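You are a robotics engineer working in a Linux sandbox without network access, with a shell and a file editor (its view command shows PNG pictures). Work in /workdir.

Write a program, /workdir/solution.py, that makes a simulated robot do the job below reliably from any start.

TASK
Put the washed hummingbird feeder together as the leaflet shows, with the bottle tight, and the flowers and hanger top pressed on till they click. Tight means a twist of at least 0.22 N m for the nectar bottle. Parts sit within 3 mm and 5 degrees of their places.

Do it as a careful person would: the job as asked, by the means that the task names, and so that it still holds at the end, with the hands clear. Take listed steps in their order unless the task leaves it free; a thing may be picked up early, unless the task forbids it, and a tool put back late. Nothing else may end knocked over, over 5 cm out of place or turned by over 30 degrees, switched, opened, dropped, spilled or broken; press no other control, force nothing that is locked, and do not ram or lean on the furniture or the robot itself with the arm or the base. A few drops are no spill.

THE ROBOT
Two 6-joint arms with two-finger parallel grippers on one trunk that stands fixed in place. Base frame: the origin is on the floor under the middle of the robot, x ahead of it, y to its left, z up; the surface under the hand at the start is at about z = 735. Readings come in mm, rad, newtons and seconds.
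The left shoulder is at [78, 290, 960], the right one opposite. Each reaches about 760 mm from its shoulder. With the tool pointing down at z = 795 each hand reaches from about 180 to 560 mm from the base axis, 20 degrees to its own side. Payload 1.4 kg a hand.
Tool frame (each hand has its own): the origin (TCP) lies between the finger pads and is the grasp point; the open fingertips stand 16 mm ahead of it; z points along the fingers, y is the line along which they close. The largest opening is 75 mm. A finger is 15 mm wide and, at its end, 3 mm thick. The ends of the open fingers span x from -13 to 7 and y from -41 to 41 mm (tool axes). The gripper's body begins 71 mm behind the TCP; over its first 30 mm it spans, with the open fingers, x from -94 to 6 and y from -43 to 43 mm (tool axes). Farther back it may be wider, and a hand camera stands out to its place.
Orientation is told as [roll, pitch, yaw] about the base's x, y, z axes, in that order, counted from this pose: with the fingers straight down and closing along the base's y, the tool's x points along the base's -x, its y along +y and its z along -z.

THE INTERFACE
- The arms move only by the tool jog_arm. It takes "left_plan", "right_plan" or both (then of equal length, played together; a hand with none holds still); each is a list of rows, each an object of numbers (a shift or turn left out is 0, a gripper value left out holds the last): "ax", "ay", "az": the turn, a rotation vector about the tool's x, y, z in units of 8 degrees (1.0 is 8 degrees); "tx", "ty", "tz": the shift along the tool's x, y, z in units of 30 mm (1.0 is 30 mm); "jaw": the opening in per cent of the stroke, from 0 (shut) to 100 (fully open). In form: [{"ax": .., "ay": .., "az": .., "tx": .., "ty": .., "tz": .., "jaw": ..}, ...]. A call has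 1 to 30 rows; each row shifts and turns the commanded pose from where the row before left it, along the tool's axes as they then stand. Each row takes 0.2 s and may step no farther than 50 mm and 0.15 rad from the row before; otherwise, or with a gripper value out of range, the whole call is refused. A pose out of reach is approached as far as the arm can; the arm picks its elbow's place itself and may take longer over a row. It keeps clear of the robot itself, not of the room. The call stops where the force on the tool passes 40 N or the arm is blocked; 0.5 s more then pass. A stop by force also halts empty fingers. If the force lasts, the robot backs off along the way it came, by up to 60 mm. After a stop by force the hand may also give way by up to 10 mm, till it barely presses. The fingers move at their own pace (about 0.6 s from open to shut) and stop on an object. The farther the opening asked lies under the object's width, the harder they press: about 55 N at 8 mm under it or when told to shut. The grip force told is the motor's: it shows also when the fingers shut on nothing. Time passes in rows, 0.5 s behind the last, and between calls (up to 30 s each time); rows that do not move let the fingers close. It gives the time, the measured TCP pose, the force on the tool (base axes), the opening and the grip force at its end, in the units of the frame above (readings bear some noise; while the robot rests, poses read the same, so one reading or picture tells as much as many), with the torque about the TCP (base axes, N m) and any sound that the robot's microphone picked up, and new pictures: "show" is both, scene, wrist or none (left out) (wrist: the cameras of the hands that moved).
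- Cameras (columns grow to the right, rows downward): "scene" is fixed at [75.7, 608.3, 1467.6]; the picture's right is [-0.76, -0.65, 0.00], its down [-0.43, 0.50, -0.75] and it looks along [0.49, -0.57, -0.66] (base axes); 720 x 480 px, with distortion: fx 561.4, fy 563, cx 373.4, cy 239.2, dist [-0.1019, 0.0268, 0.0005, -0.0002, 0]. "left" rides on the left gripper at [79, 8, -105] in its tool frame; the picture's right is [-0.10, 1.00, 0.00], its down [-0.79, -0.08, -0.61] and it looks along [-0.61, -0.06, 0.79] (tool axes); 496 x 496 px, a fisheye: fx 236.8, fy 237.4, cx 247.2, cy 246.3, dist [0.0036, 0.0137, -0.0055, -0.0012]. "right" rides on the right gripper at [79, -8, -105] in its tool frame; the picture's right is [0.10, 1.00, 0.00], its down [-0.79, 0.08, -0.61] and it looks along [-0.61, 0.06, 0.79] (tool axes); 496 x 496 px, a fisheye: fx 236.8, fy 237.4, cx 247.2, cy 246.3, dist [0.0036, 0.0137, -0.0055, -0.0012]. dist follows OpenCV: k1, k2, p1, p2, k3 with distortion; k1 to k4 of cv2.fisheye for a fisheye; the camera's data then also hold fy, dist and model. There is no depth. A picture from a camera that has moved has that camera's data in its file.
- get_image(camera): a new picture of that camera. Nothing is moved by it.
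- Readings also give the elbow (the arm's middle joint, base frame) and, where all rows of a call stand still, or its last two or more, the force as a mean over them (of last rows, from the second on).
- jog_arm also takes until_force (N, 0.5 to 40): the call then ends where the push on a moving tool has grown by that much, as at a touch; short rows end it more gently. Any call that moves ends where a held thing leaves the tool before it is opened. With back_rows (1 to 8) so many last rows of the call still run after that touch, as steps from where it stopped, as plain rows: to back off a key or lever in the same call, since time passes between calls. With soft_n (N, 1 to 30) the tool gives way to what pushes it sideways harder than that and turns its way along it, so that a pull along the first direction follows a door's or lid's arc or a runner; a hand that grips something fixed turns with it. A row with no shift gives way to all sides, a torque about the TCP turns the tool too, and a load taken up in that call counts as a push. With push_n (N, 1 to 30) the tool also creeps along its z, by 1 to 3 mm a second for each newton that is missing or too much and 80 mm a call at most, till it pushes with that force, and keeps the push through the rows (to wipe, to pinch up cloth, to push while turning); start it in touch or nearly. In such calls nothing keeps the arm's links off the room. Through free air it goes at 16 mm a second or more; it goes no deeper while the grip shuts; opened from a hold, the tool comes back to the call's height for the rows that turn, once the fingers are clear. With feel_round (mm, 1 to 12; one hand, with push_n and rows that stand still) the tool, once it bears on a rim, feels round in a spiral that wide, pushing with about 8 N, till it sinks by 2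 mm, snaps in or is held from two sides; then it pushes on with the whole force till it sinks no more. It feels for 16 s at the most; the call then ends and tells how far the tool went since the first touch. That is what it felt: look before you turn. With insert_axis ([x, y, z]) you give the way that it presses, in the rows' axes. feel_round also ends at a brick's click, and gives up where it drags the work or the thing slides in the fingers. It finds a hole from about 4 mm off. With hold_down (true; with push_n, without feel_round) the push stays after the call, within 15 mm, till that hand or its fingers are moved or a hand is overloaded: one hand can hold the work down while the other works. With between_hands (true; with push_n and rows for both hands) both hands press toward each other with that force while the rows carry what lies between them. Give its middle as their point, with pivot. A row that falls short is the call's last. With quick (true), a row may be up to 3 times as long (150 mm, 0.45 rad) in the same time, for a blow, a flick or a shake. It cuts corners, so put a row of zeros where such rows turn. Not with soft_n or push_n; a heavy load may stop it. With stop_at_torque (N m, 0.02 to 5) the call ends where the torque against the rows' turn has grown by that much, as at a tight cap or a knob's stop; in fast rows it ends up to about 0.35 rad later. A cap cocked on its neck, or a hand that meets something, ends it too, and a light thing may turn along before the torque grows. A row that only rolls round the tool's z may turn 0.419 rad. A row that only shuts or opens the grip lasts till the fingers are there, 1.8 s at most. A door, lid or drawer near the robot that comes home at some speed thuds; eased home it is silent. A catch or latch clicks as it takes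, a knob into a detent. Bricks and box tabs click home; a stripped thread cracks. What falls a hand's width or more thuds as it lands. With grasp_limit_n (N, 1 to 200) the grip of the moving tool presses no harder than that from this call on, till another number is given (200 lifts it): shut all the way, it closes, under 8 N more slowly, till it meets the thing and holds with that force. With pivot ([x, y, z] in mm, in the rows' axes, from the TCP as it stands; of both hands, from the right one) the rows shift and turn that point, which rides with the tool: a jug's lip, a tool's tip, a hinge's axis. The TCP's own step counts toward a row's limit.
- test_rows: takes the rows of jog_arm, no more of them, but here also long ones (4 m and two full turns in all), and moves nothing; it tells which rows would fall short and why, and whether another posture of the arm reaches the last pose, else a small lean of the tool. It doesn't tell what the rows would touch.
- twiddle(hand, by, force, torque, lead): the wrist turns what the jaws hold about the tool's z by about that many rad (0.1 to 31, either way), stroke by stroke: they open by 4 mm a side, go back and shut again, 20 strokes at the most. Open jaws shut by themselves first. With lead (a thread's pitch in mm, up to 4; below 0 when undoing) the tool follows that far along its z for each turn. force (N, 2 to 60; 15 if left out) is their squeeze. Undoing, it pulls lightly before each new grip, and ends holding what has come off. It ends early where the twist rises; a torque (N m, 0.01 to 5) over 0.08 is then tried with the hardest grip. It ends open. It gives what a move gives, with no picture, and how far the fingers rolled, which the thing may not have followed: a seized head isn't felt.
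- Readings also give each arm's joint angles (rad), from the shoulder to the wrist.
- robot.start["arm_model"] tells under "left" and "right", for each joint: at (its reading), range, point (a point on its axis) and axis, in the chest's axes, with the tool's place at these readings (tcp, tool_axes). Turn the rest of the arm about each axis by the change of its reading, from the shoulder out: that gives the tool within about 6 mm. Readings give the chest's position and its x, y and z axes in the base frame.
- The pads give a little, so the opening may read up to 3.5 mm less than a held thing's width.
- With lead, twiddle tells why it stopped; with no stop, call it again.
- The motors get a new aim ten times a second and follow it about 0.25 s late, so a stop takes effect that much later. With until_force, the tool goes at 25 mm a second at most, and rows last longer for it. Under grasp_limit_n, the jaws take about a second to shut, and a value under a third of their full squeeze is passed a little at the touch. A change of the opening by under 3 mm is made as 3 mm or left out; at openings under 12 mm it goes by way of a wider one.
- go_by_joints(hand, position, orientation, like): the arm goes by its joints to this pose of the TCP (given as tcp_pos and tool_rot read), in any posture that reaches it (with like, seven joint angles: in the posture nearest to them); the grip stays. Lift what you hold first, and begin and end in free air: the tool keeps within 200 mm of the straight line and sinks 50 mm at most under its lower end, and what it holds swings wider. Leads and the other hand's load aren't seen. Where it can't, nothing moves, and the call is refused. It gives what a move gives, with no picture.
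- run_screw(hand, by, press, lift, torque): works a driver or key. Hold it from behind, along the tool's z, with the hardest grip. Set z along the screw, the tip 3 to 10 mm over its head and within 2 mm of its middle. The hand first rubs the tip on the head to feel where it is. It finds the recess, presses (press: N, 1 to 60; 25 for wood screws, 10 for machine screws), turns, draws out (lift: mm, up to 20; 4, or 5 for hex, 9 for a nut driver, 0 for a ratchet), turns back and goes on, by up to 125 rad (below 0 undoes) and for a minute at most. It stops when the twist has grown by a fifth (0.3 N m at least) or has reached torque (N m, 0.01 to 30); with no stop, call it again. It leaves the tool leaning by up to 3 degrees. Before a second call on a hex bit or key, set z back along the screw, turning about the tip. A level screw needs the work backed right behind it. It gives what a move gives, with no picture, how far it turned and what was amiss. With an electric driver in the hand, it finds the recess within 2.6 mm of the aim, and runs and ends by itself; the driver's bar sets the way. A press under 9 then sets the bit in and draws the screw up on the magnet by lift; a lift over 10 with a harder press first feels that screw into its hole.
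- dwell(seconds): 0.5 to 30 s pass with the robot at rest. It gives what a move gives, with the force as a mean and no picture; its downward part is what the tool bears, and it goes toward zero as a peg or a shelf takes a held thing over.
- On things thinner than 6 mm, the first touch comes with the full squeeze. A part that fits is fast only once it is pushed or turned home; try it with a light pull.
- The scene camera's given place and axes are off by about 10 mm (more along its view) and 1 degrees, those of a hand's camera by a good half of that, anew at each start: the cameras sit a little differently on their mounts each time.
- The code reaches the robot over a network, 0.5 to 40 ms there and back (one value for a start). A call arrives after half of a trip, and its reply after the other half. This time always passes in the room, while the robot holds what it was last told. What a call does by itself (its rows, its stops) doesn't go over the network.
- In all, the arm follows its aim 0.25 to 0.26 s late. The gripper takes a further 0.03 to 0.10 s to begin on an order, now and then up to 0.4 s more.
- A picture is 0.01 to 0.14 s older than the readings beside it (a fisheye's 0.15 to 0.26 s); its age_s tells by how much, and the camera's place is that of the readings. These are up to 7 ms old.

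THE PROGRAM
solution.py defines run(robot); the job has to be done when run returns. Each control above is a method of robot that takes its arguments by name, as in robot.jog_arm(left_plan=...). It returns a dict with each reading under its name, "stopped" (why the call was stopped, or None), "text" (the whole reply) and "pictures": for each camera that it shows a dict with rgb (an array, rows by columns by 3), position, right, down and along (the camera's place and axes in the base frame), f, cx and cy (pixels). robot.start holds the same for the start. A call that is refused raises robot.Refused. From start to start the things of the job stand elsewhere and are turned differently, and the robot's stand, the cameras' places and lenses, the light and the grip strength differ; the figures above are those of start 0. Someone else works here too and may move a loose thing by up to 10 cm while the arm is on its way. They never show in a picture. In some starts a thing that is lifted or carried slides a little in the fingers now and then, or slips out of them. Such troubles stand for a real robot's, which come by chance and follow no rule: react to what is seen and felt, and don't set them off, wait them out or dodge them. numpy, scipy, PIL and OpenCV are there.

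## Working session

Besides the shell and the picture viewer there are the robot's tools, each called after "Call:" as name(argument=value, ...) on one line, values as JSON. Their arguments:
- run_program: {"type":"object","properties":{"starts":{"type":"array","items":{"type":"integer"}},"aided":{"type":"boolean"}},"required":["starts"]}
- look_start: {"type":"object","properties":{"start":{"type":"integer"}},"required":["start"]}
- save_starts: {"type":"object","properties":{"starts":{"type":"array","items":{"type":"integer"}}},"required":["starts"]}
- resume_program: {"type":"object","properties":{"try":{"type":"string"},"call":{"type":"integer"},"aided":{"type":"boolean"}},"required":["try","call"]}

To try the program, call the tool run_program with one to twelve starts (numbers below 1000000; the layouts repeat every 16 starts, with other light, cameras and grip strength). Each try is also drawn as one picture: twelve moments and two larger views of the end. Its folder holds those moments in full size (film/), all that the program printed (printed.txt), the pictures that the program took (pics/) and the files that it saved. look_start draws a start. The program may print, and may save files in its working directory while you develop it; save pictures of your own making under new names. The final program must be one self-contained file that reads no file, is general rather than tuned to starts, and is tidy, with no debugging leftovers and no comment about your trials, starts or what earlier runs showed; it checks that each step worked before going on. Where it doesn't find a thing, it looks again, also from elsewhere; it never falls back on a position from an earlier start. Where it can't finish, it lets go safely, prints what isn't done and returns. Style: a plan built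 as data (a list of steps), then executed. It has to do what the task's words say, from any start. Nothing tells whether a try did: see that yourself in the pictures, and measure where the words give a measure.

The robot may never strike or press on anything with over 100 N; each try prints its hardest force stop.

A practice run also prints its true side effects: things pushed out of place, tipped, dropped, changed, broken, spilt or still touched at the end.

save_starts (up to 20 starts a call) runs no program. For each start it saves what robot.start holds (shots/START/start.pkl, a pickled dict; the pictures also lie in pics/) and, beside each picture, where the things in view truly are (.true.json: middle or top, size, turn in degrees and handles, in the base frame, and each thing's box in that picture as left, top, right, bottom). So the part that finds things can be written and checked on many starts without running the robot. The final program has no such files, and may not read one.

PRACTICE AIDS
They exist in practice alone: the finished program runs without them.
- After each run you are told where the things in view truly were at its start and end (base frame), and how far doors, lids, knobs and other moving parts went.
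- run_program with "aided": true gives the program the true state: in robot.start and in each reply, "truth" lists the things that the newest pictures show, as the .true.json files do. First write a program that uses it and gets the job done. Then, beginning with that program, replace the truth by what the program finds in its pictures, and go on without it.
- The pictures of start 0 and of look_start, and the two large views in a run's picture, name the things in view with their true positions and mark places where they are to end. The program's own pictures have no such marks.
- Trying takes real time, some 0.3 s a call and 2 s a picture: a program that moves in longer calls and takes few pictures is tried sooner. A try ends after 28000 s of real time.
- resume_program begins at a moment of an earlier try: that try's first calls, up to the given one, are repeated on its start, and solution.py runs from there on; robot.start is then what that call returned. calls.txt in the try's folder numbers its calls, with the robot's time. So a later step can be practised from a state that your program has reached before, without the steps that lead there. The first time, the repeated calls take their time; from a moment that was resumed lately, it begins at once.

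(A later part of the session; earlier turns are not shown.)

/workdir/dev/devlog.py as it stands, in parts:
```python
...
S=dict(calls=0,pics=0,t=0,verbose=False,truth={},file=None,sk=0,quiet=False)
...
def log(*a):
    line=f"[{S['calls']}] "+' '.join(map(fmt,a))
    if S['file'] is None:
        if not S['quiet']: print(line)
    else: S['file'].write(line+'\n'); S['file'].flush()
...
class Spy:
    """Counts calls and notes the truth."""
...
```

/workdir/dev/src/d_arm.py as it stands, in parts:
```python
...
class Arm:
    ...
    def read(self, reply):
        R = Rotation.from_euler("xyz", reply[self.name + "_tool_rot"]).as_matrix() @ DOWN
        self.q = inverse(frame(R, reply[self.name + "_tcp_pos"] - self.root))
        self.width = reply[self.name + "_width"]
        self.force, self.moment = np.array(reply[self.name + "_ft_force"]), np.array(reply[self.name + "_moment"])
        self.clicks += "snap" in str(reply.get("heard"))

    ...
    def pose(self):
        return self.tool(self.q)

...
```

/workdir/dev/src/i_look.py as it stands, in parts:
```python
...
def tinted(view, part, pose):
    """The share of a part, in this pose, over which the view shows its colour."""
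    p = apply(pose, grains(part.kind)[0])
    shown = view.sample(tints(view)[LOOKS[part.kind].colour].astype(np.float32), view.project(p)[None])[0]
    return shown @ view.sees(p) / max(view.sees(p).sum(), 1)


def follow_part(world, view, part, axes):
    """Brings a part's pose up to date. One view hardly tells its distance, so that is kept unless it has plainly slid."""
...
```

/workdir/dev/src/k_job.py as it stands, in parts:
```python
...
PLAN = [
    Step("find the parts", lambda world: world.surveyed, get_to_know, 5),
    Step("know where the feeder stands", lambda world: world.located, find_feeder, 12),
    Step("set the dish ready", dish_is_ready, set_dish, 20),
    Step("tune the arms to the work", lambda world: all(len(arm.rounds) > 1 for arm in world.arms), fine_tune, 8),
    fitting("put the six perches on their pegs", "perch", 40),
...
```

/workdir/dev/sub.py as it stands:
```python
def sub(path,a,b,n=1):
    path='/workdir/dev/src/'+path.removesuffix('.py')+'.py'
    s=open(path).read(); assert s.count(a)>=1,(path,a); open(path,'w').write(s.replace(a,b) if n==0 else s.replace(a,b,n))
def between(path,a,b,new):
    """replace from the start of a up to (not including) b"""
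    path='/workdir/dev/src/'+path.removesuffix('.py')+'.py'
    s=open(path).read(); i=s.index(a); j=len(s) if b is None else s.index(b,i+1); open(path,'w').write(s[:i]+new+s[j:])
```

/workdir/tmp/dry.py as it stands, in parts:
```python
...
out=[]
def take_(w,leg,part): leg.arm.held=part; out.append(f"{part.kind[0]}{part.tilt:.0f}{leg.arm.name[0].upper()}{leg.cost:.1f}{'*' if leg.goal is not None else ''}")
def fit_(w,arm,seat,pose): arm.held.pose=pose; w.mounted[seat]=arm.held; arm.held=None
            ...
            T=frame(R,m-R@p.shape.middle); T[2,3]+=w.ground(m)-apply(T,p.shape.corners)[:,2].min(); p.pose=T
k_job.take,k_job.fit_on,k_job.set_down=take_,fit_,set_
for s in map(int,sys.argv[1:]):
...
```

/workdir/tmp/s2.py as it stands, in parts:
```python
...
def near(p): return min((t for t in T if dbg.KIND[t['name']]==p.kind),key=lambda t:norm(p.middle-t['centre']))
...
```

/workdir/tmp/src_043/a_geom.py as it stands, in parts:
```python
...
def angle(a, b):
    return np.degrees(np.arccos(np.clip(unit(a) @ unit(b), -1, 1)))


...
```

View /workdir/tmp/v.png

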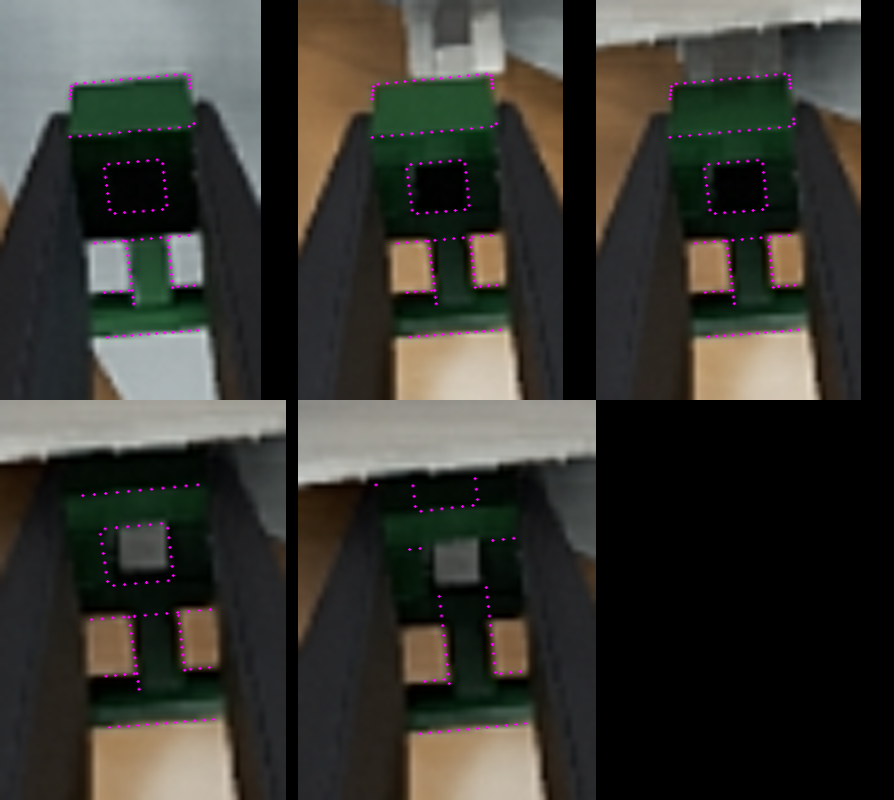

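```bash
cd /workdir; cat > tmp/t2.py <<'EOF'
import re,glob,numpy as np
for f in sorted(glob.glob('/workdir/runs/043_*/log.txt')):
    L=open(f).read().split('\n')
    for i,l in enumerate(L):
        m=re.match(r'\[(\d+)\]\s+follow (\w+) (\S+) (\S+) (\d+) \[(.*)\]',l)
        if m:
            n,fa=float(m[3]),float(m[4]); g=np.array(m[6].split(),float)
            if fa>n+0.1 and (np.linalg.norm(g[:3])>2 or np.linalg.norm(g[3:5])>4):
                nxt=next((x for x in L[i+1:i+12] if 'follow' in x or 'MISHAP' in x),'')
                print(f[18:25],m[1],m[2],n,fa,m[5],g,'->',re.sub(' +',' ',nxt)[:70])
EOF
python3 tmp/t2.py
```

```text
start2/ 565 flower 0.64 0.77 112 [ 2.5  2.7 -3.   1.5 -0.6 -1.1] -> [567] follow flower 0.79 0.79 110 [-0. -0. -0.1 -0.1 0.2 0.6]
start35 305 perch 0.51 0.66 99 [  2.2   1.2  -4.  -12.8  23.4   0.5] -> [307] MISHAP the feeder is not where it should be
start36 311 perch 0.48 0.6 78 [ 2.9 -1.3 -2.9  5.8 12.5  0.1] -> [316] follow perch 0.71 0.71 135 [-0.4 0.4 0.4 -0.7 -2.2 -0. ]
start36 392 perch 0.53 0.65 122 [-0.9 -0.5 -5.7  0.5 -1.7 -0. ] -> [394] follow perch 0.66 0.68 104 [-0.1 0.1 -0. 0.3 0.1 0.2]
start36 549 cover 0.53 0.64 318 [ 1.9 -0.4 -0.6 -0.   0.1 -0. ] -> [554] follow cover 0.61 0.61 323 [ 0. -1.1 -0.6 -0. 0.1 -0.2]
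start36 578 cover 0.5 0.68 356 [ 2.3 -1.2 -1.2 -0.2  0.1 -0.3] -> [583] follow cover 0.66 0.66 356 [ 0.1 -1. -0.2 0. 0.1 0.1]
start36 1142 bottle 0.35 0.49 249 [-3.3  1.7 -7.9 -1.8 -2.3 -0.3] -> [1145] follow bottle 0.36 0.45 242 [ -3.7 -0.2 0.5 -11.9 12.2 2.9]
start36 1506 hanger 0.5 0.65 193 [ 1.6  1.6 -1.6  0.1 -0.3 -2.1] -> [1511] follow hanger 0.63 0.63 189 [-0.6 1.8 0.6 0. 0. 0. ]
start37 104 perch 0.6 0.73 96 [ 2.9  1.5 -3.9  1.  -1.  -0.9] -> [106] follow perch 0.63 0.63 94 [ 0. -0.1 0. -0.1 -0.4 0.2]
start37 487 cover 0.57 0.69 337 [ 1.7 -0.  -1.4 -0.1  0.  -0.2] -> [492] follow cover 0.68 0.68 339 [ 0.1 -0.2 0.1 0.2 0. 0.1]
start37 711 bottle 0.25 0.57 109 [ 1.6  3.5 -2.  17.5 18.5 -0.5] -> [713] follow bottle 0.54 0.55 104 [-0.4 0.6 -0.1 7.3 8.4 -0.6]
start38 145 perch 0.44 0.57 70 [ 2.8 -1.5 -1.4  6.  12.2 -0.5] -> [150] follow perch 0.72 0.70 141 [ 0.2 0.4 0. -0. -0.6 0.1]
start38 268 perch 0.58 0.68 174 [ 1.6 -1.2 -1.2 -0.2 -0.8 -0.5] -> [273] follow perch 0.67 0.69 196 [ 0.5 -0.2 0.6 -1. -0.5 -1.6]
start38 655 bottle 0.3 0.68 98 [ 1.7 -1.  -1.5  3.7 -2.8  0.4] -> [658] follow bottle 0.70 0.72 88 [-0.5 -0. 0.3 -0.2 0.2 0.5]
start38 701 bottle 0.26 0.53 173 [ 15.5 -12.4  -0.3   1.2   0.3 -22.4] -> [703] follow bottle 0.16 0.17 237 [ 1.6 1.8 0.7 -2.2 2.4 5.9]
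start38 706 bottle 0.08 0.3 201 [-14.7  12.5  -7.2  -0.1  -2.4 -19.6] -> 
start38 1126 hanger 0.57 0.68 171 [ 2.   1.3 -1.1  0.2 -0.4  2.1] -> [1131] follow hanger 0.64 0.64 170 [-0.2 0.4 -0.2 0.2 0.1 -2.2]
start39 364 cover 0.42 0.63 355 [ 2.  -1.3 -1.5  0.1  0.2  0.1] -> [367] follow cover 0.63 0.64 343 [-0.1 -1.4 0. 0.1 0. -0.1]
start39 528 flower 0.24 0.59 120 [ 4.6  0.6  3.8  0.3 -0.5 10. ] -> [530] follow flower 0.54 0.56 121 [-0. 0. -0.1 -0.1 0.1 1.5]
start39 548 flower 0.35 0.58 109 [ 5.8 12.3 -4.3 -0.7  0.2  1.5] -> [550] follow flower 0.26 0.54 120 [ 8.5 17.6 -6.3 -0.3 0.2 0.3]
start39 550 flower 0.26 0.54 120 [ 8.5 17.6 -6.3 -0.3  0.2  0.3] -> [552] follow flower 0.27 0.54 114 [ 8. 16.7 -5.2 -0.2 0.3 -7.8]
start39 552 flower 0.27 0.54 114 [ 8.  16.7 -5.2 -0.2  0.3 -7.8] -> [554] follow flower 0.24 0.35 124 [ 4.9 7.9 -3.1 -3.2 0.2 -1. ]
start39 554 flower 0.24 0.35 124 [ 4.9  7.9 -3.1 -3.2  0.2 -1. ] -> [556] follow flower 0.30 0.30 97 [ 0.9 0. 2.1 -1.6 3.8 9.6]
start40 551 flower 0.49 0.61 106 [-1.5  3.7 -3.9  4.3  0.2 -2.9] -> [553] follow flower 0.60 0.61 108 [-0.1 -0. 0. -0. -0.2 -1.6]
start41 173 perch 0.42 0.55 79 [-3.4 -2.1 -4.4  0.7  1.3 -0.5] -> [178] follow perch 0.63 0.67 139 [-0.3 -0.2 0.3 1.2 -2.7 0.3]
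start41 438 cover 0.5 0.66 366 [ 2.2  2.1 -0.7  0.   0.1  0.2] -> [443] follow cover 0.67 0.67 362 [-0. -0.3 -0.2 -0.1 -0. -0. ]
start41 1227 hanger 0.4 0.54 169 [ 7.6  6.1 -2.2 -0.9  1.3  2.5] -> [1229] follow hanger 0.39 0.54 174 [ 7.6 6.3 -2.1 0. -0.2 -0.7]
start41 1229 hanger 0.39 0.54 174 [ 7.6  6.3 -2.1  0.  -0.2 -0.7] -> [1231] follow hanger 0.38 0.51 169 [ 7.7 6.6 -2.5 0.3 -0.3 -2.2]
start41 1231 hanger 0.38 0.51 169 [ 7.7  6.6 -2.5  0.3 -0.3 -2.2] -> [1241] follow hanger 0.61 0.62 187 [ 0. -0. 0. 0.2 0.9 -14.2]
start42 642 flower 0.59 0.73 91 [ 1.7  2.3 -3.4  5.3 -3.5  1.6] -> [644] follow flower 0.63 0.82 87 [ 0.8 0.1 -4. -1.7 0.2 -1.9]
start42 644 flower 0.63 0.82 87 [ 0.8  0.1 -4.  -1.7  0.2 -1.9] -> [646] follow flower 0.69 0.76 88 [ 0.1 -0.5 -0.1 -1.9 -0.2 -0.7]
start42 648 flower 0.63 0.77 89 [ 0.9  1.1 -3.1  1.2 -1.1  1. ] -> [657] follow flower 0.71 0.78 86 [ 0.1 -0. 0. -0. -0.5 0.1]
start42 1103 hanger 0.38 0.51 147 [  6.3   3.9  -0.7   0.1  -1.5 -26.3] -> [1105] follow hanger 0.42 0.43 159 [-0.1 -0. -0.2 -0.1 -0.6 9.6]
start45 643 flower 0.44 0.55 62 [-0.6  0.6 -4.2  7.9 -4.  -0.7] -> [657] follow flower 0.54 0.57 107 [ 0.9 0.3 1.3 -1.7 -1. 0.3]
start45 660 flower 0.65 0.76 91 [-0.5 -0.8  4.1 -8.7  9.2  6.9] -> [662] follow flower 0.63 0.66 92 [-0.3 0.2 -0. 0.4 0.7 -0.3]
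start45 801 bottle 0.36 0.56 138 [ 1.4 -0.3 -1.4 -3.6  0.6 -0. ] -> [804] follow bottle 0.54 0.54 212 [-0.4 0. -0.2 16.2 -4.4 0.3]
start46 461 cover 0.32 0.68 326 [ 3.3 -0.5 -1.6  0.   0.3  0. ] -> [465] follow cover 0.64 0.66 322 [ 1. 0.8 0.2 -0. 0.1 0. ]
start46 529 flower 0.57 0.68 104 [ 3.2 -0.  -3.1 -0.5 -2.6 -0.1] -> [531] follow flower 0.70 0.70 98 [ 0. -0. 0. -0.2 -0.3 0.6]
start47 414 perch 0.48 0.6 74 [-1.3 -0.7 -1.6 -0.7 -0.1 -0.1] -> [419] follow perch 0.72 0.67 132 [-0.1 -0.6 0.3 1.4 -2.5 -0.8]
```

```bash
cd /workdir; export OMP_NUM_THREADS=1 OPENBLAS_NUM_THREADS=1; cat > tmp/ed3.py <<'EOF'
import sys; sys.path.insert(0,'/workdir/dev')
from sub import *
between('i_look','def tinted(','def follow_part(','')
between('i_look','    slid = far.score','    log("    follow"','''    needed = near.score + 0.1 + 0.005 * angle(far.pose[:3, 2], part.pose[:3, 2])
    fit = far if far.score > needed and far.count > max(0.6 * near.count, 40) else near
''')
EOF
python3 tmp/ed3.py; cat > dev/build.py <<'EOF'
"""Joins the modules into /workdir/solution.py (or the given file)."""
import re,sys,glob
src={f.split('/')[-1][0]:open(f).read() for f in glob.glob('/workdir/dev/src/*.py')}
head='''"""Puts the hummingbird feeder together as its leaflet shows.

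The hands' cameras first calibrate the arms on the dish and find the parts by fitting their known shapes to the
pictures. PLAN, near the end, lists the steps; each has a test of whether it is done, and is tried till it is.
"""
'''
out=[]
for k in 'abcdegfhijk':
    lines=[l for l in src[k].split('\n') if not l.rstrip().endswith('# dev')]
    out.append('\n'.join(lines).strip('\n'))
text=head+'\n\n\n'.join(out)+'\n'
open(sys.argv[1] if len(sys.argv)>1 else '/workdir/solution.py','w').write(text)
EOF
python3 dev/build.py tmp/built.py; python3 -m pyflakes tmp/built.py 2>&1 | head; python3 -c "
import sys; sys.path.insert(0,'tmp'); import built; print(len(open('tmp/built.py').read().split('\n')))"; timeout 550 python3 tmp/dry.py 0 1 11 12
```

```text
python3.13: No module named pyflakes
2223Traceback (most recent call last):
  File "/workdir/tmp/dry.py", line 28, in <module>
    try: step.act(w)
         ~~~~~~~~^^^
  File "/workdir/dev/src/k_job.py", line 78, in set_dish
    if not move(world, world.dish, [goal for goal in goals if len(handy_pegs(world, goal)) == most]):
           ~~~~^^^^^^^^^^^^^^^^^^^^^^^^^^^^^^^^^^^^^^^^^^^^^^^^^^^^^^^^^^^^^^^^^^^^^^^^^^^^^^^^^^^^^
  File "/workdir/dev/src/k_job.py", line 28, in move
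    pose = aligned(part.kind, pose, leg.put @ leg.arm.in_hand)
                                    ~~~~~~~~^~~~~~~~~~~~~~~~~
ValueError: matmul: Input operand 1 does not have enough dimensions (has 0, gufunc core with signature (n?,k),(k,m?)->(n?,m?) requires 1)
```

```bash
cd /workdir; export OMP_NUM_THREADS=1 OPENBLAS_NUM_THREADS=1; sed -i 's/def take_(w,leg,part): leg.arm.held=part;/def take_(w,leg,part): leg.arm.held=part; leg.arm.in_hand=inv(leg.pick)@part.pose;/' tmp/dry.py; sed -i 's/^k_job.take,k_job.fit_on,k_job.set_down=take_,fit_,set_/def drag_(w,arm,part,pose,way): out.append("drag"+part.kind[0]); w.put(part,shift(way[-1])@part.pose); part.pose=bedded(w,part,part.middle+100*Z)\nk_job.take,k_job.fit_on,k_job.set_down,k_job.drag=take_,fit_,set_,drag_/' tmp/dry.py; (timeout 560 python3 tmp/dry.py 0 1 2 3 4 5 6 7 > tmp/d1.txt 2>&1 &) ; timeout 560 python3 tmp/dry.py 11 12 13 14 15 8 9 10 > tmp/d2.txt 2>&1; sleep 5; cat tmp/d1.txt tmp/d2.txt
```

```text
0 15 19 legs 34 s: d0R1.4* p0R0.7* p0L4.7 p0L0.8* d0L0.6* p0L0.8* p0L1.9* d0L0.6* p0L1.7* p20L1.2* c0L1.5* f0R0.3* f0R0.7* f0R0.4* f0R1.0* f0R1.3* f0R1.4* b0R1.3* h0R1.7*
1 -15 20 legs 27 s: d0L1.4* p0L0.6* p0L6.2 p0L1.8* d0R0.6* p0R0.9* p0L0.7* d0R0.6* p0L0.8* p0L1.7* c0L3.1* f0R0.5* f0R0.2* f0R0.3* f0R1.0* f0R1.0* f180R7.6 f65L3.6* b0R1.4* h0R1.6*
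2 0 21 legs 28 s: f0R0.2 d0L1.2* p0L0.9* p0L1.8* d0L0.8* p22L0.9* p0L1.7* d0L0.8* p0L0.8* p20L4.5 p0R0.8* c0L1.4* f0L0.2* f7R1.0* f0R0.5* f0R0.5* f0R1.0* f0R1.2* dragb b90R4.0* h24R3.3*
3 -10 24 legs 30 s: p0L0.6 p0L0.6 b89R1.3 d0R1.1* p0L0.8* p0L1.9* d0R0.7* p0L1.8* p0L2.5* d0R0.7* p0L1.7* p0L1.6* c0L3.1* f0R0.2* f0R0.2* f0R0.4* f0R1.1* f0R1.0* f180R7.6 f65R4.9 f0L1.1* b90R2.3* h15R7.4 h0R1.9*
4 0 24 legs 32 s: p20R0.4 f0R0.2 d0L1.4* p0R0.7* p0L1.9* d0L0.8* p0L0.8* p0L8.7* d0L0.8* p0L0.8* p0L1.7* c0L3.1* f0L0.2* f0R0.2* f0R0.5* f0R0.5* f0R1.1* dragb dragf dragf f0R4.8 f0L1.0* b90L7.6* h0R1.7*
5 25 23 legs 26 s: p0R0.4 d0L1.2* p0L1.7* p0L1.9* d0L0.4* p0L1.0* p0R0.6* d0L0.4* p0L1.7* d0L0.4* p0L4.3 p0R0.6* c0L1.4* f0R0.6* f0R0.4* f0R0.8* f0R1.2* f0R1.2* f0R1.5* b90R6.5 b90L1.9* h18R7.1 h0L1.6*
6 0 23 legs 33 s: p0L0.4 d0L1.4* p0L0.7* p0L2.4* d0R0.8* p0L0.8* p0L1.9* d0R0.8* p0L1.7* p0L8.7 p0L0.8* c0L1.4* f0R0.4* f0R0.3* f180L6.8 f65R1.2* f0R1.0* f180R6.9 f65L1.0* f0R1.2* b90R6.5 b90L2.1* h0R6.6*
7 0 26 legs 31 s: f0R0.1 d0R1.3* p20L1.7* p0L1.9* d0L0.8* p0L0.9* p0L1.9* d0L0.8* p0L1.7* p20L2.0* c6L4.5 c0L0.6* f0R0.2* f0R0.3* f0R0.5* f0R3.9 f0L0.2* dragf f65R5.5 f65L1.5* dragf dragf f180R7.7 f65R2.0* b90R2.5* h0R1.7*
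11 0 21 legs 35 s: f0L0.1 d0R1.3* p36R1.0* p0L7.1 p0L0.8* d0R0.8* p0L1.7* p0L1.9* d0R0.8* p17L0.7* p20L1.6* c0L1.5* f0R0.8* f0R0.3* f0R0.5* f0L0.2* f0R1.0* f0R1.2* b90R5.9 b90L2.1* h0R6.5*
12 25 21 legs 25 s: d0L1.1* p0L1.7* p18L1.0* d0L0.4* p0L1.7* p0L1.9* d0L0.4* p0L4.4 p0R0.8* d0L0.4* p0L2.0* c0L1.4* f0R1.0* f0R0.3* f0R0.8* f0R1.2* f0R1.4* f3R1.7* b90R1.8* h0R7.0 h0L1.6*
13 15 26 legs 33 s: f0R0.1 b90R1.0 d0L1.3* p23L1.6* p0L1.9* d0L0.6* p0L1.7* p0L1.9* d0L0.6* p0L0.9* p0L4.5 p0R0.6* c0L2.2* f0R0.4* f0R0.4* f0R0.4* f0R1.1* f180R6.5 f65L1.0* dragf dragf f180R7.0 f65L1.5* b90R5.9 b90L2.1* h0R1.7*
14 10 22 legs 35 s: f0R0.2 d0L1.0* p0L1.7* p0L2.0* d0L0.7* p0L1.7* p0L1.9* d0L0.7* p0L1.7* p0L0.9* c6L4.6 c0L0.6* f63R5.9 f65L1.1* f0R0.5* f0R0.4* f0R0.4* f0R4.6 f0L1.0* f0R1.1* b90R2.2* h0R1.8*
15 0 26 legs 36 s: f0R0.1 d0L1.2* p0L1.8* p0L0.8* d0R0.8* p0L0.8* p0L4.3 p0R0.7* d0R0.8* p0L1.7* p19L1.0* c0L1.4* f0R0.3* f0L0.2* f180L6.6 f65R1.0* f1R0.4* f180R7.4 f65R1.8* h0R2.1 dragf dragf f0R4.7 f0L1.1* b90R1.9* h0R1.9*
8 20 24 legs 30 s: p19L0.4 d0L1.2* p0L1.8* p0L4.5 p0L0.9* d0L0.5* p90L10.2 p0L0.9* p0L1.7* d0L0.4* p0L1.8* d0L0.5* p0L4.5 p0R0.6* c0L1.4* f0R0.4* f0R0.4* f0R0.9* f0R1.1* f0R3.8 f0L0.2* f0R1.4* b90L3.6* h26R1.3*
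9 0 21 legs 28 s: d0R1.3* p21R0.8* p0L0.9* d0L0.8* p0L0.8* p0L1.7* d0L0.8* p0L1.7* p0L0.9* c0L1.5* f0R0.3* f0R0.3* f0R6.3 f0L0.2* f0R0.4* f0R1.0* f180R7.0 f65L1.4* b90R2.4* h0R7.2 h0R1.9*
10 45 25 legs 28 s: f0L0.2 b90L1.0 d0L0.9* p0L1.7* p21L1.8* d0L0.3* p20L1.2* p0L1.7* d0L0.3* p0L1.7* d0L0.3* p0L4.5 p0R0.9* c0L4.2 c0L0.2* f0R0.6* f0L0.3* f0L0.2* f0R0.8* f0R1.3* f180R6.8 f65L1.2* b90L1.8* h0R6.9 h0L1.5*
```

```bash
cd /workdir; cat > dev/stub.py <<'EOF'
import sys; sys.path[:0]=['/workdir/dev/src','/workdir/dev']
import k_job, devlog
def run(robot):
    devlog.S['stop']=lambda w,name: w.shake>2.3 or devlog.S['calls']>2200
    try: k_job.run(devlog.Spy(robot))
    except devlog.Stop: pass
EOF
cp dev/stub.py solution.py; cp -r dev/src tmp/src_048
df -h /workdir | tail -1; du -sh runs
```

```text
/dev/vda        252G  7.9G   74G  10% /
6.2G	runs
```

Call:
run_program(starts=[48,49,59,60,51,55,58,62,63,52,61,56], aided=true)

```text
start 48: the program crashed; ended at 65 s after 23 calls; force stops 0; side effects: none; picture: runs/048_start48/film.png
truly, at the start (base frame, mm): nectar dish middle [613.0, -9.0, 773.0], turned 98.0 degrees; feeder cover middle [640.0, 235.0, 758.0], turned -90.0 degrees; perch middle [518.0, 305.0, 754.0], turned 180.0 degrees; perch middle [366.0, 256.0, 742.0], turned -111.0 degrees; perch middle [577.0, 127.0, 754.0], turned -78.0 degrees; perch middle [431.0, 265.0, 754.0], turned -18.0 degrees; perch middle [498.0, 375.0, 747.0], turned -30.0 degrees; perch middle [353.0, -66.0, 742.0], turned 100.0 degrees; feeding flower middle [515.0, -201.0, 755.0], turned -163.0 degrees; feeding flower middle [477.0, -289.0, 755.0], turned 21.0 degrees; feeding flower middle [498.0, -393.0, 743.0], turned 173.0 degrees; feeding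 flower middle [601.0, -395.0, 743.0], turned 34.0 degrees; feeding flower middle [391.0, -262.0, 743.0], turned -143.0 degrees; feeding flower middle [517.0, -337.0, 755.0], turned -179.0 degrees; nectar bottle middle [655.0, -200.0, 814.0], turned -90.0 degrees; hanger top middle [602.0, -273.0, 769.0], turned -9.0 degrees
truly, at the end (base frame, mm): nectar dish middle [613.0, -9.0, 773.0], turned 98.0 degrees; feeder cover middle [640.0, 235.0, 758.0], turned -90.0 degrees; perch middle [518.0, 305.0, 754.0], turned 180.0 degrees; perch middle [366.0, 256.0, 742.0], turned -111.0 degrees; perch middle [577.0, 127.0, 754.0], turned -78.0 degrees; perch middle [431.0, 265.0, 754.0], turned -18.0 degrees; perch middle [498.0, 375.0, 747.0], turned -30.0 degrees; perch middle [353.0, -66.0, 742.0], turned 100.0 degrees; feeding flower middle [515.0, -201.0, 755.0], turned -163.0 degrees; feeding flower middle [477.0, -289.0, 755.0], turned 21.0 degrees; feeding flower middle [498.0, -393.0, 743.0], turned 173.0 degrees; feeding flower middle [601.0, -395.0, 743.0], turned 34.0 degrees; feeding flower middle [391.0, -262.0, 743.0], turned -143.0 degrees; feeding flower middle [517.0, -337.0, 755.0], turned -179.0 degrees; nectar bottle middle [655.0, -200.0, 814.0], turned -90.0 degrees; hanger top middle [602.0, -273.0, 769.0], turned -9.0 degrees
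Traceback (most recent call last):
  File "solution.py", line 5, in run
    try: k_job.run(devlog.Spy(robot))
         ~~~~~~~~~^^^^^^^^^^^^^^^^^^^
  File "/workdir/dev/src/k_job.py", line 190, in run
    execute(world)
    ~~~~~~~^^^^^^^
  File "/workdir/dev/src/k_job.py", line 165, in execute
    step.act(world)
    ~~~~~~~~^^^^^^^
  File "/workdir/dev/src/k_job.py", line 118, in get_to_know
    calibrate(world, arm)
    ~~~~~~~~~^^^^^^^^^^^^
  File "/workdir/dev/src/h_start.py", line 107, in calibrate
    log("flaws", arm.name, len(sightings), agree, str(S.get("res", np.zeros((1, 1))).std(0)), str(np.degrees(arm.flaws[:6])), arm.flaws[12:], gap(dish, found))  # dev
    ~~~^^^^^^^^^^^^^^^^^^^^^^^^^^^^^^^^^^^^^^^^^^^^^^^^^^^^^^^^^^^^^^^^^^^^^^^^^^^^^^^^^^^^^^^^^^^^^^^^^^^^^^^^^^^^^^^^^^^^^^^^^^^^^^^^^^^^^^^^^^^^^^^^^^^^^^^^
  File "/workdir/dev/devlog.py", line 12, in log
    line=f"[{S['calls']}] "+' '.join(map(fmt,a))
                            ~~~~~~~~^^^^^^^^^^^^
  File "/workdir/dev/devlog.py", line 9, in fmt
    return str(a.round(1))
               ~~~~~~~^^^
numpy._core._exceptions._UFuncOutputCastingError: Cannot cast ufunc 'multiply' output from dtype('float64') to dtype('bool') with casting rule 'same_kind'

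start 49: the program crashed; ended at 61 s after 23 calls; force stops 0; side effects: none; picture: runs/048_start49/film.png
truly, at the start (base frame, mm): nectar dish middle [618.0, 23.0, 773.0], turned -177.0 degrees; feeder cover middle [648.0, 397.0, 758.0], turned -160.0 degrees; perch middle [518.0, 355.0, 754.0], turned 180.0 degrees; perch middle [353.0, 289.0, 742.0], turned 50.0 degrees; perch middle [599.0, 184.0, 754.0], turned -84.0 degrees; perch middle [445.0, 342.0, 754.0], turned 98.0 degrees; perch middle [486.0, 254.0, 754.0], turned -132.0 degrees; perch middle [373.0, 84.0, 742.0], turned -49.0 degrees; feeding flower middle [558.0, -153.0, 755.0], turned -58.0 degrees; feeding flower middle [447.0, -282.0, 755.0], turned 13.0 degrees; feeding flower middle [576.0, -208.0, 755.0], turned 80.0 degrees; feeding flower middle [511.0, -377.0, 743.0], turned 40.0 degrees; feeding flower middle [506.0, -193.0, 755.0], turned 175.0 degrees; feeding flower middle [369.0, -189.0, 743.0], turned -149.0 degrees; nectar bottle middle [655.0, -150.0, 814.0], turned -90.0 degrees; hanger top middle [613.0, -275.0, 769.0], turned -72.0 degrees
truly, at the end (base frame, mm): nectar dish middle [618.0, 23.0, 773.0], turned -177.0 degrees; feeder cover middle [648.0, 397.0, 758.0], turned -160.0 degrees; perch middle [518.0, 355.0, 754.0], turned 180.0 degrees; perch middle [353.0, 289.0, 742.0], turned 50.0 degrees; perch middle [599.0, 184.0, 754.0], turned -84.0 degrees; perch middle [445.0, 342.0, 754.0], turned 98.0 degrees; perch middle [486.0, 254.0, 754.0], turned -132.0 degrees; perch middle [373.0, 84.0, 742.0], turned -49.0 degrees; feeding flower middle [558.0, -153.0, 755.0], turned -58.0 degrees; feeding flower middle [447.0, -282.0, 755.0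], turned 13.0 degrees; feeding flower middle [576.0, -208.0, 755.0], turned 80.0 degrees; feeding flower middle [511.0, -377.0, 743.0], turned 40.0 degrees; feeding flower middle [506.0, -193.0, 755.0], turned 175.0 degrees; feeding flower middle [369.0, -189.0, 743.0], turned -149.0 degrees; nectar bottle middle [655.0, -150.0, 814.0], turned -90.0 degrees; hanger top middle [613.0, -275.0, 769.0], turned -72.0 degrees
Traceback (most recent call last):
  File "solution.py", line 5, in run
    try: k_job.run(devlog.Spy(robot))
         ~~~~~~~~~^^^^^^^^^^^^^^^^^^^
  File "/workdir/dev/src/k_job.py", line 190, in run
    execute(world)
    ~~~~~~~^^^^^^^
  File "/workdir/dev/src/k_job.py", line 165, in execute
    step.act(world)
    ~~~~~~~~^^^^^^^
  File "/workdir/dev/src/k_job.py", line 118, in get_to_know
    calibrate(world, arm)
    ~~~~~~~~~^^^^^^^^^^^^
  File "/workdir/dev/src/h_start.py", line 107, in calibrate
    log("flaws", arm.name, len(sightings), agree, str(S.get("res", np.zeros((1, 1))).std(0)), str(np.degrees(arm.flaws[:6])), arm.flaws[12:], gap(dish, found))  # dev
    ~~~^^^^^^^^^^^^^^^^^^^^^^^^^^^^^^^^^^^^^^^^^^^^^^^^^^^^^^^^^^^^^^^^^^^^^^^^^^^^^^^^^^^^^^^^^^^^^^^^^^^^^^^^^^^^^^^^^^^^^^^^^^^^^^^^^^^^^^^^^^^^^^^^^^^^^^^^
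  File "/workdir/dev/devlog.py", line 12, in log
    line=f"[{S['calls']}] "+' '.join(map(fmt,a))
                            ~~~~~~~~^^^^^^^^^^^^
  File "/workdir/dev/devlog.py", line 9, in fmt
    return str(a.round(1))
               ~~~~~~~^^^
numpy._core._exceptions._UFuncOutputCastingError: Cannot cast ufunc 'multiply' output from dtype('float64') to dtype('bool') with casting rule 'same_kind'

start 59: the program crashed; ended at 63 s after 23 calls; force stops 0; side effects: none; picture: runs/048_start59/film.png
truly, at the start (base frame, mm): nectar dish middle [624.0, -41.0, 773.0], turned -173.0 degrees; feeder cover middle [640.0, 235.0, 758.0], turned -90.0 degrees; perch middle [518.0, 305.0, 754.0], turned 180.0 degrees; perch middle [564.0, 368.0, 748.0], turned -141.0 degrees; perch middle [590.0, 124.0, 754.0], turned -96.0 degrees; perch middle [446.0, 305.0, 754.0], turned 180.0 degrees; perch middle [383.0, 303.0, 748.0], turned -26.0 degrees; perch middle [401.0, -139.0, 754.0], turned 29.0 degrees; feeding flower middle [569.0, -169.0, 755.0], turned -88.0 degrees; feeding flower middle [546.0, -418.0, 743.0], turned -151.0 degrees; feeding flower middle [389.0, -238.0, 743.0], turned 123.0 degrees; feeding flower middle [451.0, 99.0, 755.0], turned -5.0 degrees; feeding flower middle [517.0, -226.0, 755.0], turned -143.0 degrees; feeding flower middle [358.0, -305.0, 743.0], turned -78.0 degrees; nectar bottle middle [587.0, -316.0, 774.0], turned 166.0 degrees; hanger top middle [684.0, -295.0, 769.0], turned -139.0 degrees
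truly, at the end (base frame, mm): nectar dish middle [624.0, -41.0, 773.0], turned -173.0 degrees; feeder cover middle [640.0, 235.0, 758.0], turned -90.0 degrees; perch middle [518.0, 305.0, 754.0], turned 180.0 degrees; perch middle [564.0, 368.0, 748.0], turned -141.0 degrees; perch middle [590.0, 124.0, 754.0], turned -96.0 degrees; perch middle [446.0, 305.0, 754.0], turned 180.0 degrees; perch middle [383.0, 303.0, 748.0], turned -26.0 degrees; perch middle [401.0, -139.0, 754.0], turned 29.0 degrees; feeding flower middle [569.0, -169.0, 755.0], turned -88.0 degrees; feeding flower middle [546.0, -418.0, 743.0], turned -151.0 degrees; feeding flower middle [389.0, -238.0, 743.0], turned 123.0 degrees; feeding flower middle [451.0, 99.0, 755.0], turned -5.0 degrees; feeding flower middle [517.0, -226.0, 755.0], turned -143.0 degrees; feeding flower middle [358.0, -305.0, 743.0], turned -78.0 degrees; nectar bottle middle [587.0, -316.0, 774.0], turned 166.0 degrees; hanger top middle [684.0, -295.0, 769.0], turned -139.0 degrees
Traceback (most recent call last):
  File "solution.py", line 5, in run
    try: k_job.run(devlog.Spy(robot))
         ~~~~~~~~~^^^^^^^^^^^^^^^^^^^
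  File "/workdir/dev/src/k_job.py", line 190, in run
    execute(world)
    ~~~~~~~^^^^^^^
  File "/workdir/dev/src/k_job.py", line 165, in execute
    step.act(world)
    ~~~~~~~~^^^^^^^
  File "/workdir/dev/src/k_job.py", line 118, in get_to_know
    calibrate(world, arm)
    ~~~~~~~~~^^^^^^^^^^^^
  File "/workdir/dev/src/h_start.py", line 107, in calibrate
    log("flaws", arm.name, len(sightings), agree, str(S.get("res", np.zeros((1, 1))).std(0)), str(np.degrees(arm.flaws[:6])), arm.flaws[12:], gap(dish, found))  # dev
    ~~~^^^^^^^^^^^^^^^^^^^^^^^^^^^^^^^^^^^^^^^^^^^^^^^^^^^^^^^^^^^^^^^^^^^^^^^^^^^^^^^^^^^^^^^^^^^^^^^^^^^^^^^^^^^^^^^^^^^^^^^^^^^^^^^^^^^^^^^^^^^^^^^^^^^^^^^^
  File "/workdir/dev/devlog.py", line 12, in log
    line=f"[{S['calls']}] "+' '.join(map(fmt,a))
                            ~~~~~~~~^^^^^^^^^^^^
  File "/workdir/dev/devlog.py", line 9, in fmt
    return str(a.round(1))
               ~~~~~~~^^^
numpy._core._exceptions._UFuncOutputCastingError: Cannot cast ufunc 'multiply' output from dtype('float64') to dtype('bool') with casting rule 'same_kind'

start 60: the program crashed; ended at 55 s after 22 calls; force stops 0; side effects: none; picture: runs/048_start60/film.png
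truly, at the start (base frame, mm): nectar dish middle [597.0, 52.0, 773.0], turned -170.0 degrees; feeder cover middle [640.0, 335.0, 758.0], turned -90.0 degrees; perch middle [491.0, 377.0, 754.0], turned -176.0 degrees; perch middle [528.0, 474.0, 742.0], turned 148.0 degrees; perch middle [536.0, 222.0, 754.0], turned 157.0 degrees; perch middle [421.0, 425.0, 754.0], turned -1.0 degrees; perch middle [486.0, 321.0, 754.0], turned -168.0 degrees; perch middle [386.0, 213.0, 749.0], turned -26.0 degrees; feeding flower middle [565.0, -81.0, 755.0], turned 19.0 degrees; feeding flower middle [433.0, -286.0, 743.0], turned -44.0 degrees; feeding flower middle [546.0, -282.0, 744.0], turned -162.0 degrees; feeding flower middle [465.0, -177.0, 755.0], turned 174.0 degrees; feeding flower middle [464.0, -225.0, 755.0], turned 180.0 degrees; feeding flower middle [370.0, -193.0, 743.0], turned 88.0 degrees; nectar bottle middle [685.0, -91.0, 774.0], turned 28.0 degrees; hanger top middle [692.0, -188.0, 769.0], turned -42.0 degrees
truly, at the end (base frame, mm): nectar dish middle [597.0, 52.0, 773.0], turned -170.0 degrees; feeder cover middle [640.0, 335.0, 758.0], turned -90.0 degrees; perch middle [491.0, 377.0, 754.0], turned -176.0 degrees; perch middle [528.0, 474.0, 742.0], turned 148.0 degrees; perch middle [536.0, 222.0, 754.0], turned 157.0 degrees; perch middle [421.0, 425.0, 754.0], turned -1.0 degrees; perch middle [486.0, 321.0, 754.0], turned -168.0 degrees; perch middle [386.0, 213.0, 749.0], turned -26.0 degrees; feeding flower middle [565.0, -81.0, 755.0], turned 19.0 degrees; feeding flower middle [433.0, -286.0, 743.0], turned -44.0 degrees; feeding flower middle [546.0, -282.0, 744.0], turned -162.0 degrees; feeding flower middle [465.0, -177.0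, 755.0], turned 174.0 degrees; feeding flower middle [464.0, -225.0, 755.0], turned 180.0 degrees; feeding flower middle [370.0, -193.0, 743.0], turned 88.0 degrees; nectar bottle middle [685.0, -91.0, 774.0], turned 28.0 degrees; hanger top middle [692.0, -188.0, 769.0], turned -42.0 degrees
Traceback (most recent call last):
  File "solution.py", line 5, in run
    try: k_job.run(devlog.Spy(robot))
         ~~~~~~~~~^^^^^^^^^^^^^^^^^^^
  File "/workdir/dev/src/k_job.py", line 190, in run
    execute(world)
    ~~~~~~~^^^^^^^
  File "/workdir/dev/src/k_job.py", line 165, in execute
    step.act(world)
    ~~~~~~~~^^^^^^^
  File "/workdir/dev/src/k_job.py", line 118, in get_to_know
    calibrate(world, arm)
    ~~~~~~~~~^^^^^^^^^^^^
  File "/workdir/dev/src/h_start.py", line 107, in calibrate
    log("flaws", arm.name, len(sightings), agree, str(S.get("res", np.zeros((1, 1))).std(0)), str(np.degrees(arm.flaws[:6])), arm.flaws[12:], gap(dish, found))  # dev
    ~~~^^^^^^^^^^^^^^^^^^^^^^^^^^^^^^^^^^^^^^^^^^^^^^^^^^^^^^^^^^^^^^^^^^^^^^^^^^^^^^^^^^^^^^^^^^^^^^^^^^^^^^^^^^^^^^^^^^^^^^^^^^^^^^^^^^^^^^^^^^^^^^^^^^^^^^^^
  File "/workdir/dev/devlog.py", line 12, in log
    line=f"[{S['calls']}] "+' '.join(map(fmt,a))
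                            ~~~~~~~~^^^^^^^^^^^^
  File "/workdir/dev/devlog.py", line 9, in fmt
    return str(a.round(1))
               ~~~~~~~^^^
numpy._core._exceptions._UFuncOutputCastingError: Cannot cast ufunc 'multiply' output from dtype('float64') to dtype('bool') with casting rule 'same_kind'

start 51: the program crashed; ended at 59 s after 24 calls; force stops 0; side effects: none; picture: runs/048_start51/film.png
truly, at the start (base frame, mm): nectar dish middle [600.0, -60.0, 773.0], turned -90.0 degrees; feeder cover middle [640.0, 185.0, 758.0], turned -90.0 degrees; perch middle [514.0, 255.0, 754.0], turned -141.0 degrees; perch middle [573.0, 328.0, 742.0], turned 71.0 degrees; perch middle [529.0, 63.0, 754.0], turned 179.0 degrees; perch middle [432.0, 242.0, 754.0], turned -107.0 degrees; perch middle [451.0, 139.0, 754.0], turned -107.0 degrees; perch middle [444.0, 69.0, 754.0], turned -120.0 degrees; feeding flower middle [505.0, -210.0, 755.0], turned -53.0 degrees; feeding flower middle [500.0, -326.0, 755.0], turned 136.0 degrees; feeding flower middle [388.0, -330.0, 743.0], turned -174.0 degrees; feeding flower middle [551.0, -327.0, 755.0], turned -9.0 degrees; feeding flower middle [505.0, -471.0, 743.0], turned 78.0 degrees; feeding flower middle [575.0, -417.0, 755.0], turned -85.0 degrees; nectar bottle middle [585.0, -198.0, 774.0], turned -97.0 degrees; hanger top middle [672.0, -443.0, 763.0], turned 167.0 degrees
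truly, at the end (base frame, mm): nectar dish middle [600.0, -60.0, 773.0], turned -90.0 degrees; feeder cover middle [640.0, 185.0, 758.0], turned -90.0 degrees; perch middle [514.0, 255.0, 754.0], turned -141.0 degrees; perch middle [573.0, 328.0, 742.0], turned 71.0 degrees; perch middle [529.0, 63.0, 754.0], turned 179.0 degrees; perch middle [432.0, 242.0, 754.0], turned -107.0 degrees; perch middle [451.0, 139.0, 754.0], turned -107.0 degrees; perch middle [444.0, 69.0, 754.0], turned -120.0 degrees; feeding flower middle [505.0, -210.0, 755.0], turned -53.0 degrees; feeding flower middle [500.0, -326.0, 755.0], turned 136.0 degrees; feeding flower middle [388.0, -330.0, 743.0], turned -174.0 degrees; feeding flower middle [551.0, -327.0, 755.0], turned -9.0 degrees; feeding flower middle [505.0, -471.0, 743.0], turned 78.0 degrees; feeding flower middle [575.0, -417.0, 755.0], turned -85.0 degrees; nectar bottle middle [585.0, -198.0, 774.0], turned -97.0 degrees; hanger top middle [672.0, -443.0, 763.0], turned 167.0 degrees
Traceback (most recent call last):
  File "solution.py", line 5, in run
    try: k_job.run(devlog.Spy(robot))
         ~~~~~~~~~^^^^^^^^^^^^^^^^^^^
  File "/workdir/dev/src/k_job.py", line 190, in run
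    execute(world)
    ~~~~~~~^^^^^^^
  File "/workdir/dev/src/k_job.py", line 165, in execute
    step.act(world)
    ~~~~~~~~^^^^^^^
  File "/workdir/dev/src/k_job.py", line 118, in get_to_know
    calibrate(world, arm)
    ~~~~~~~~~^^^^^^^^^^^^
  File "/workdir/dev/src/h_start.py", line 107, in calibrate
    log("flaws", arm.name, len(sightings), agree, str(S.get("res", np.zeros((1, 1))).std(0)), str(np.degrees(arm.flaws[:6])), arm.flaws[12:], gap(dish, found))  # dev
    ~~~^^^^^^^^^^^^^^^^^^^^^^^^^^^^^^^^^^^^^^^^^^^^^^^^^^^^^^^^^^^^^^^^^^^^^^^^^^^^^^^^^^^^^^^^^^^^^^^^^^^^^^^^^^^^^^^^^^^^^^^^^^^^^^^^^^^^^^^^^^^^^^^^^^^^^^^^
  File "/workdir/dev/devlog.py", line 12, in log
    line=f"[{S['calls']}] "+' '.join(map(fmt,a))
                            ~~~~~~~~^^^^^^^^^^^^
  File "/workdir/dev/devlog.py", line 9, in fmt
    return str(a.round(1))
               ~~~~~~~^^^
numpy._core._exceptions._UFuncOutputCastingError: Cannot cast ufunc 'multiply' output from dtype('float64') to dtype('bool') with casting rule 'same_kind'

start 55: the program crashed; ended at 64 s after 23 calls; force stops 0; side effects: none; picture: runs/048_start55/film.png
truly, at the start (base frame, mm): nectar dish middle [600.0, -10.0, 773.0], turned -90.0 degrees; feeder cover middle [681.0, 318.0, 757.0], turned 12.0 degrees; perch middle [448.0, 255.0, 754.0], turned 88.0 degrees; perch middle [357.0, 326.0, 742.0], turned 165.0 degrees; perch middle [518.0, 155.0, 754.0], turned 180.0 degrees; perch middle [449.0, 315.0, 754.0], turned -93.0 degrees; perch middle [547.0, 368.0, 749.0], turned 135.0 degrees; perch middle [388.0, 130.0, 749.0], turned -178.0 degrees; feeding flower middle [461.0, -107.0, 755.0], turned 5.0 degrees; feeding flower middle [388.0, -349.0, 743.0], turned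 -102.0 degrees; feeding flower middle [350.0, -264.0, 743.0], turned -101.0 degrees; feeding flower middle [779.0, -284.0, 743.0], turned -138.0 degrees; feeding flower middle [544.0, -380.0, 746.0], turned 94.0 degrees; feeding flower middle [696.0, -396.0, 743.0], turned 127.0 degrees; nectar bottle middle [596.0, -190.0, 774.0], turned 90.0 degrees; hanger top middle [612.0, -308.0, 769.0], turned -162.0 degrees
truly, at the end (base frame, mm): nectar dish middle [600.0, -10.0, 773.0], turned -90.0 degrees; feeder cover middle [681.0, 318.0, 757.0], turned 12.0 degrees; perch middle [448.0, 255.0, 754.0], turned 88.0 degrees; perch middle [357.0, 326.0, 742.0], turned 165.0 degrees; perch middle [518.0, 155.0, 754.0], turned 180.0 degrees; perch middle [449.0, 315.0, 754.0], turned -93.0 degrees; perch middle [547.0, 368.0, 749.0], turned 135.0 degrees; perch middle [388.0, 130.0, 749.0], turned -178.0 degrees; feeding flower middle [461.0, -107.0, 755.0], turned 5.0 degrees; feeding flower middle [388.0, -349.0, 743.0], turned -102.0 degrees; feeding flower middle [350.0, -264.0, 743.0], turned -101.0 degrees; feeding flower middle [779.0, -284.0, 743.0], turned -138.0 degrees; feeding flower middle [544.0, -380.0, 746.0], turned 94.0 degrees; feeding flower middle [696.0, -396.0, 743.0], turned 127.0 degrees; nectar bottle middle [596.0, -190.0, 774.0], turned 90.0 degrees; hanger top middle [612.0, -308.0, 769.0], turned -162.0 degrees
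Traceback (most recent call last):
  File "solution.py", line 5, in run
    try: k_job.run(devlog.Spy(robot))
         ~~~~~~~~~^^^^^^^^^^^^^^^^^^^
  File "/workdir/dev/src/k_job.py", line 190, in run
    execute(world)
    ~~~~~~~^^^^^^^
  File "/workdir/dev/src/k_job.py", line 165, in execute
    step.act(world)
    ~~~~~~~~^^^^^^^
  File "/workdir/dev/src/k_job.py", line 118, in get_to_know
    calibrate(world, arm)
    ~~~~~~~~~^^^^^^^^^^^^
  File "/workdir/dev/src/h_start.py", line 107, in calibrate
    log("flaws", arm.name, len(sightings), agree, str(S.get("res", np.zeros((1, 1))).std(0)), str(np.degrees(arm.flaws[:6])), arm.flaws[12:], gap(dish, found))  # dev
    ~~~^^^^^^^^^^^^^^^^^^^^^^^^^^^^^^^^^^^^^^^^^^^^^^^^^^^^^^^^^^^^^^^^^^^^^^^^^^^^^^^^^^^^^^^^^^^^^^^^^^^^^^^^^^^^^^^^^^^^^^^^^^^^^^^^^^^^^^^^^^^^^^^^^^^^^^^^
  File "/workdir/dev/devlog.py", line 12, in log
    line=f"[{S['calls']}] "+' '.join(map(fmt,a))
                            ~~~~~~~~^^^^^^^^^^^^
  File "/workdir/dev/devlog.py", line 9, in fmt
    return str(a.round(1))
               ~~~~~~~^^^
numpy._core._exceptions._UFuncOutputCastingError: Cannot cast ufunc 'multiply' output from dtype('float64') to dtype('bool') with casting rule 'same_kind'

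start 58: the program crashed; ended at 66 s after 25 calls; force stops 0; side effects: none; picture: runs/048_start58/film.png
truly, at the start (base frame, mm): nectar dish middle [600.0, 140.0, 773.0], turned -90.0 degrees; feeder cover middle [655.0, 474.0, 758.0], turned 111.0 degrees; perch middle [518.0, 455.0, 754.0], turned 180.0 degrees; perch middle [357.0, 488.0, 742.0], turned -20.0 degrees; perch middle [487.0, 265.0, 754.0], turned -166.0 degrees; perch middle [446.0, 455.0, 754.0], turned 180.0 degrees; perch middle [378.0, 375.0, 747.0], turned -51.0 degrees; perch middle [388.0, 303.0, 749.0], turned 160.0 degrees; feeding flower middle [462.0, 2.0, 755.0], turned -98.0 degrees; feeding flower middle [368.0, -74.0, 743.0], turned 45.0 degrees; feeding flower middle [519.0, -89.0, 755.0], turned -174.0 degrees; feeding flower middle [505.0, -257.0, 743.0], turned -162.0 degrees; feeding flower middle [389.0, -269.0, 743.0], turned 65.0 degrees; feeding flower middle [369.0, -143.0, 743.0], turned 109.0 degrees; nectar bottle middle [592.0, -11.0, 774.0], turned -23.0 degrees; hanger top middle [686.0, -212.0, 769.0], turned 172.0 degrees
truly, at the end (base frame, mm): nectar dish middle [600.0, 140.0, 773.0], turned -90.0 degrees; feeder cover middle [655.0, 474.0, 758.0], turned 111.0 degrees; perch middle [518.0, 455.0, 754.0], turned 180.0 degrees; perch middle [357.0, 488.0, 742.0], turned -20.0 degrees; perch middle [487.0, 265.0, 754.0], turned -166.0 degrees; perch middle [446.0, 455.0, 754.0], turned 180.0 degrees; perch middle [378.0, 375.0, 747.0], turned -51.0 degrees; perch middle [388.0, 303.0, 749.0], turned 160.0 degrees; feeding flower middle [462.0, 2.0, 755.0], turned -98.0 degrees; feeding flower middle [368.0, -74.0, 743.0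], turned 45.0 degrees; feeding flower middle [519.0, -89.0, 755.0], turned -174.0 degrees; feeding flower middle [505.0, -257.0, 743.0], turned -162.0 degrees; feeding flower middle [389.0, -269.0, 743.0], turned 65.0 degrees; feeding flower middle [369.0, -143.0, 743.0], turned 109.0 degrees; nectar bottle middle [592.0, -11.0, 774.0], turned -23.0 degrees; hanger top middle [686.0, -212.0, 769.0], turned 172.0 degrees
Traceback (most recent call last):
  File "solution.py", line 5, in run
    try: k_job.run(devlog.Spy(robot))
         ~~~~~~~~~^^^^^^^^^^^^^^^^^^^
  File "/workdir/dev/src/k_job.py", line 190, in run
    execute(world)
    ~~~~~~~^^^^^^^
  File "/workdir/dev/src/k_job.py", line 165, in execute
    step.act(world)
    ~~~~~~~~^^^^^^^
  File "/workdir/dev/src/k_job.py", line 118, in get_to_know
    calibrate(world, arm)
    ~~~~~~~~~^^^^^^^^^^^^
  File "/workdir/dev/src/h_start.py", line 107, in calibrate
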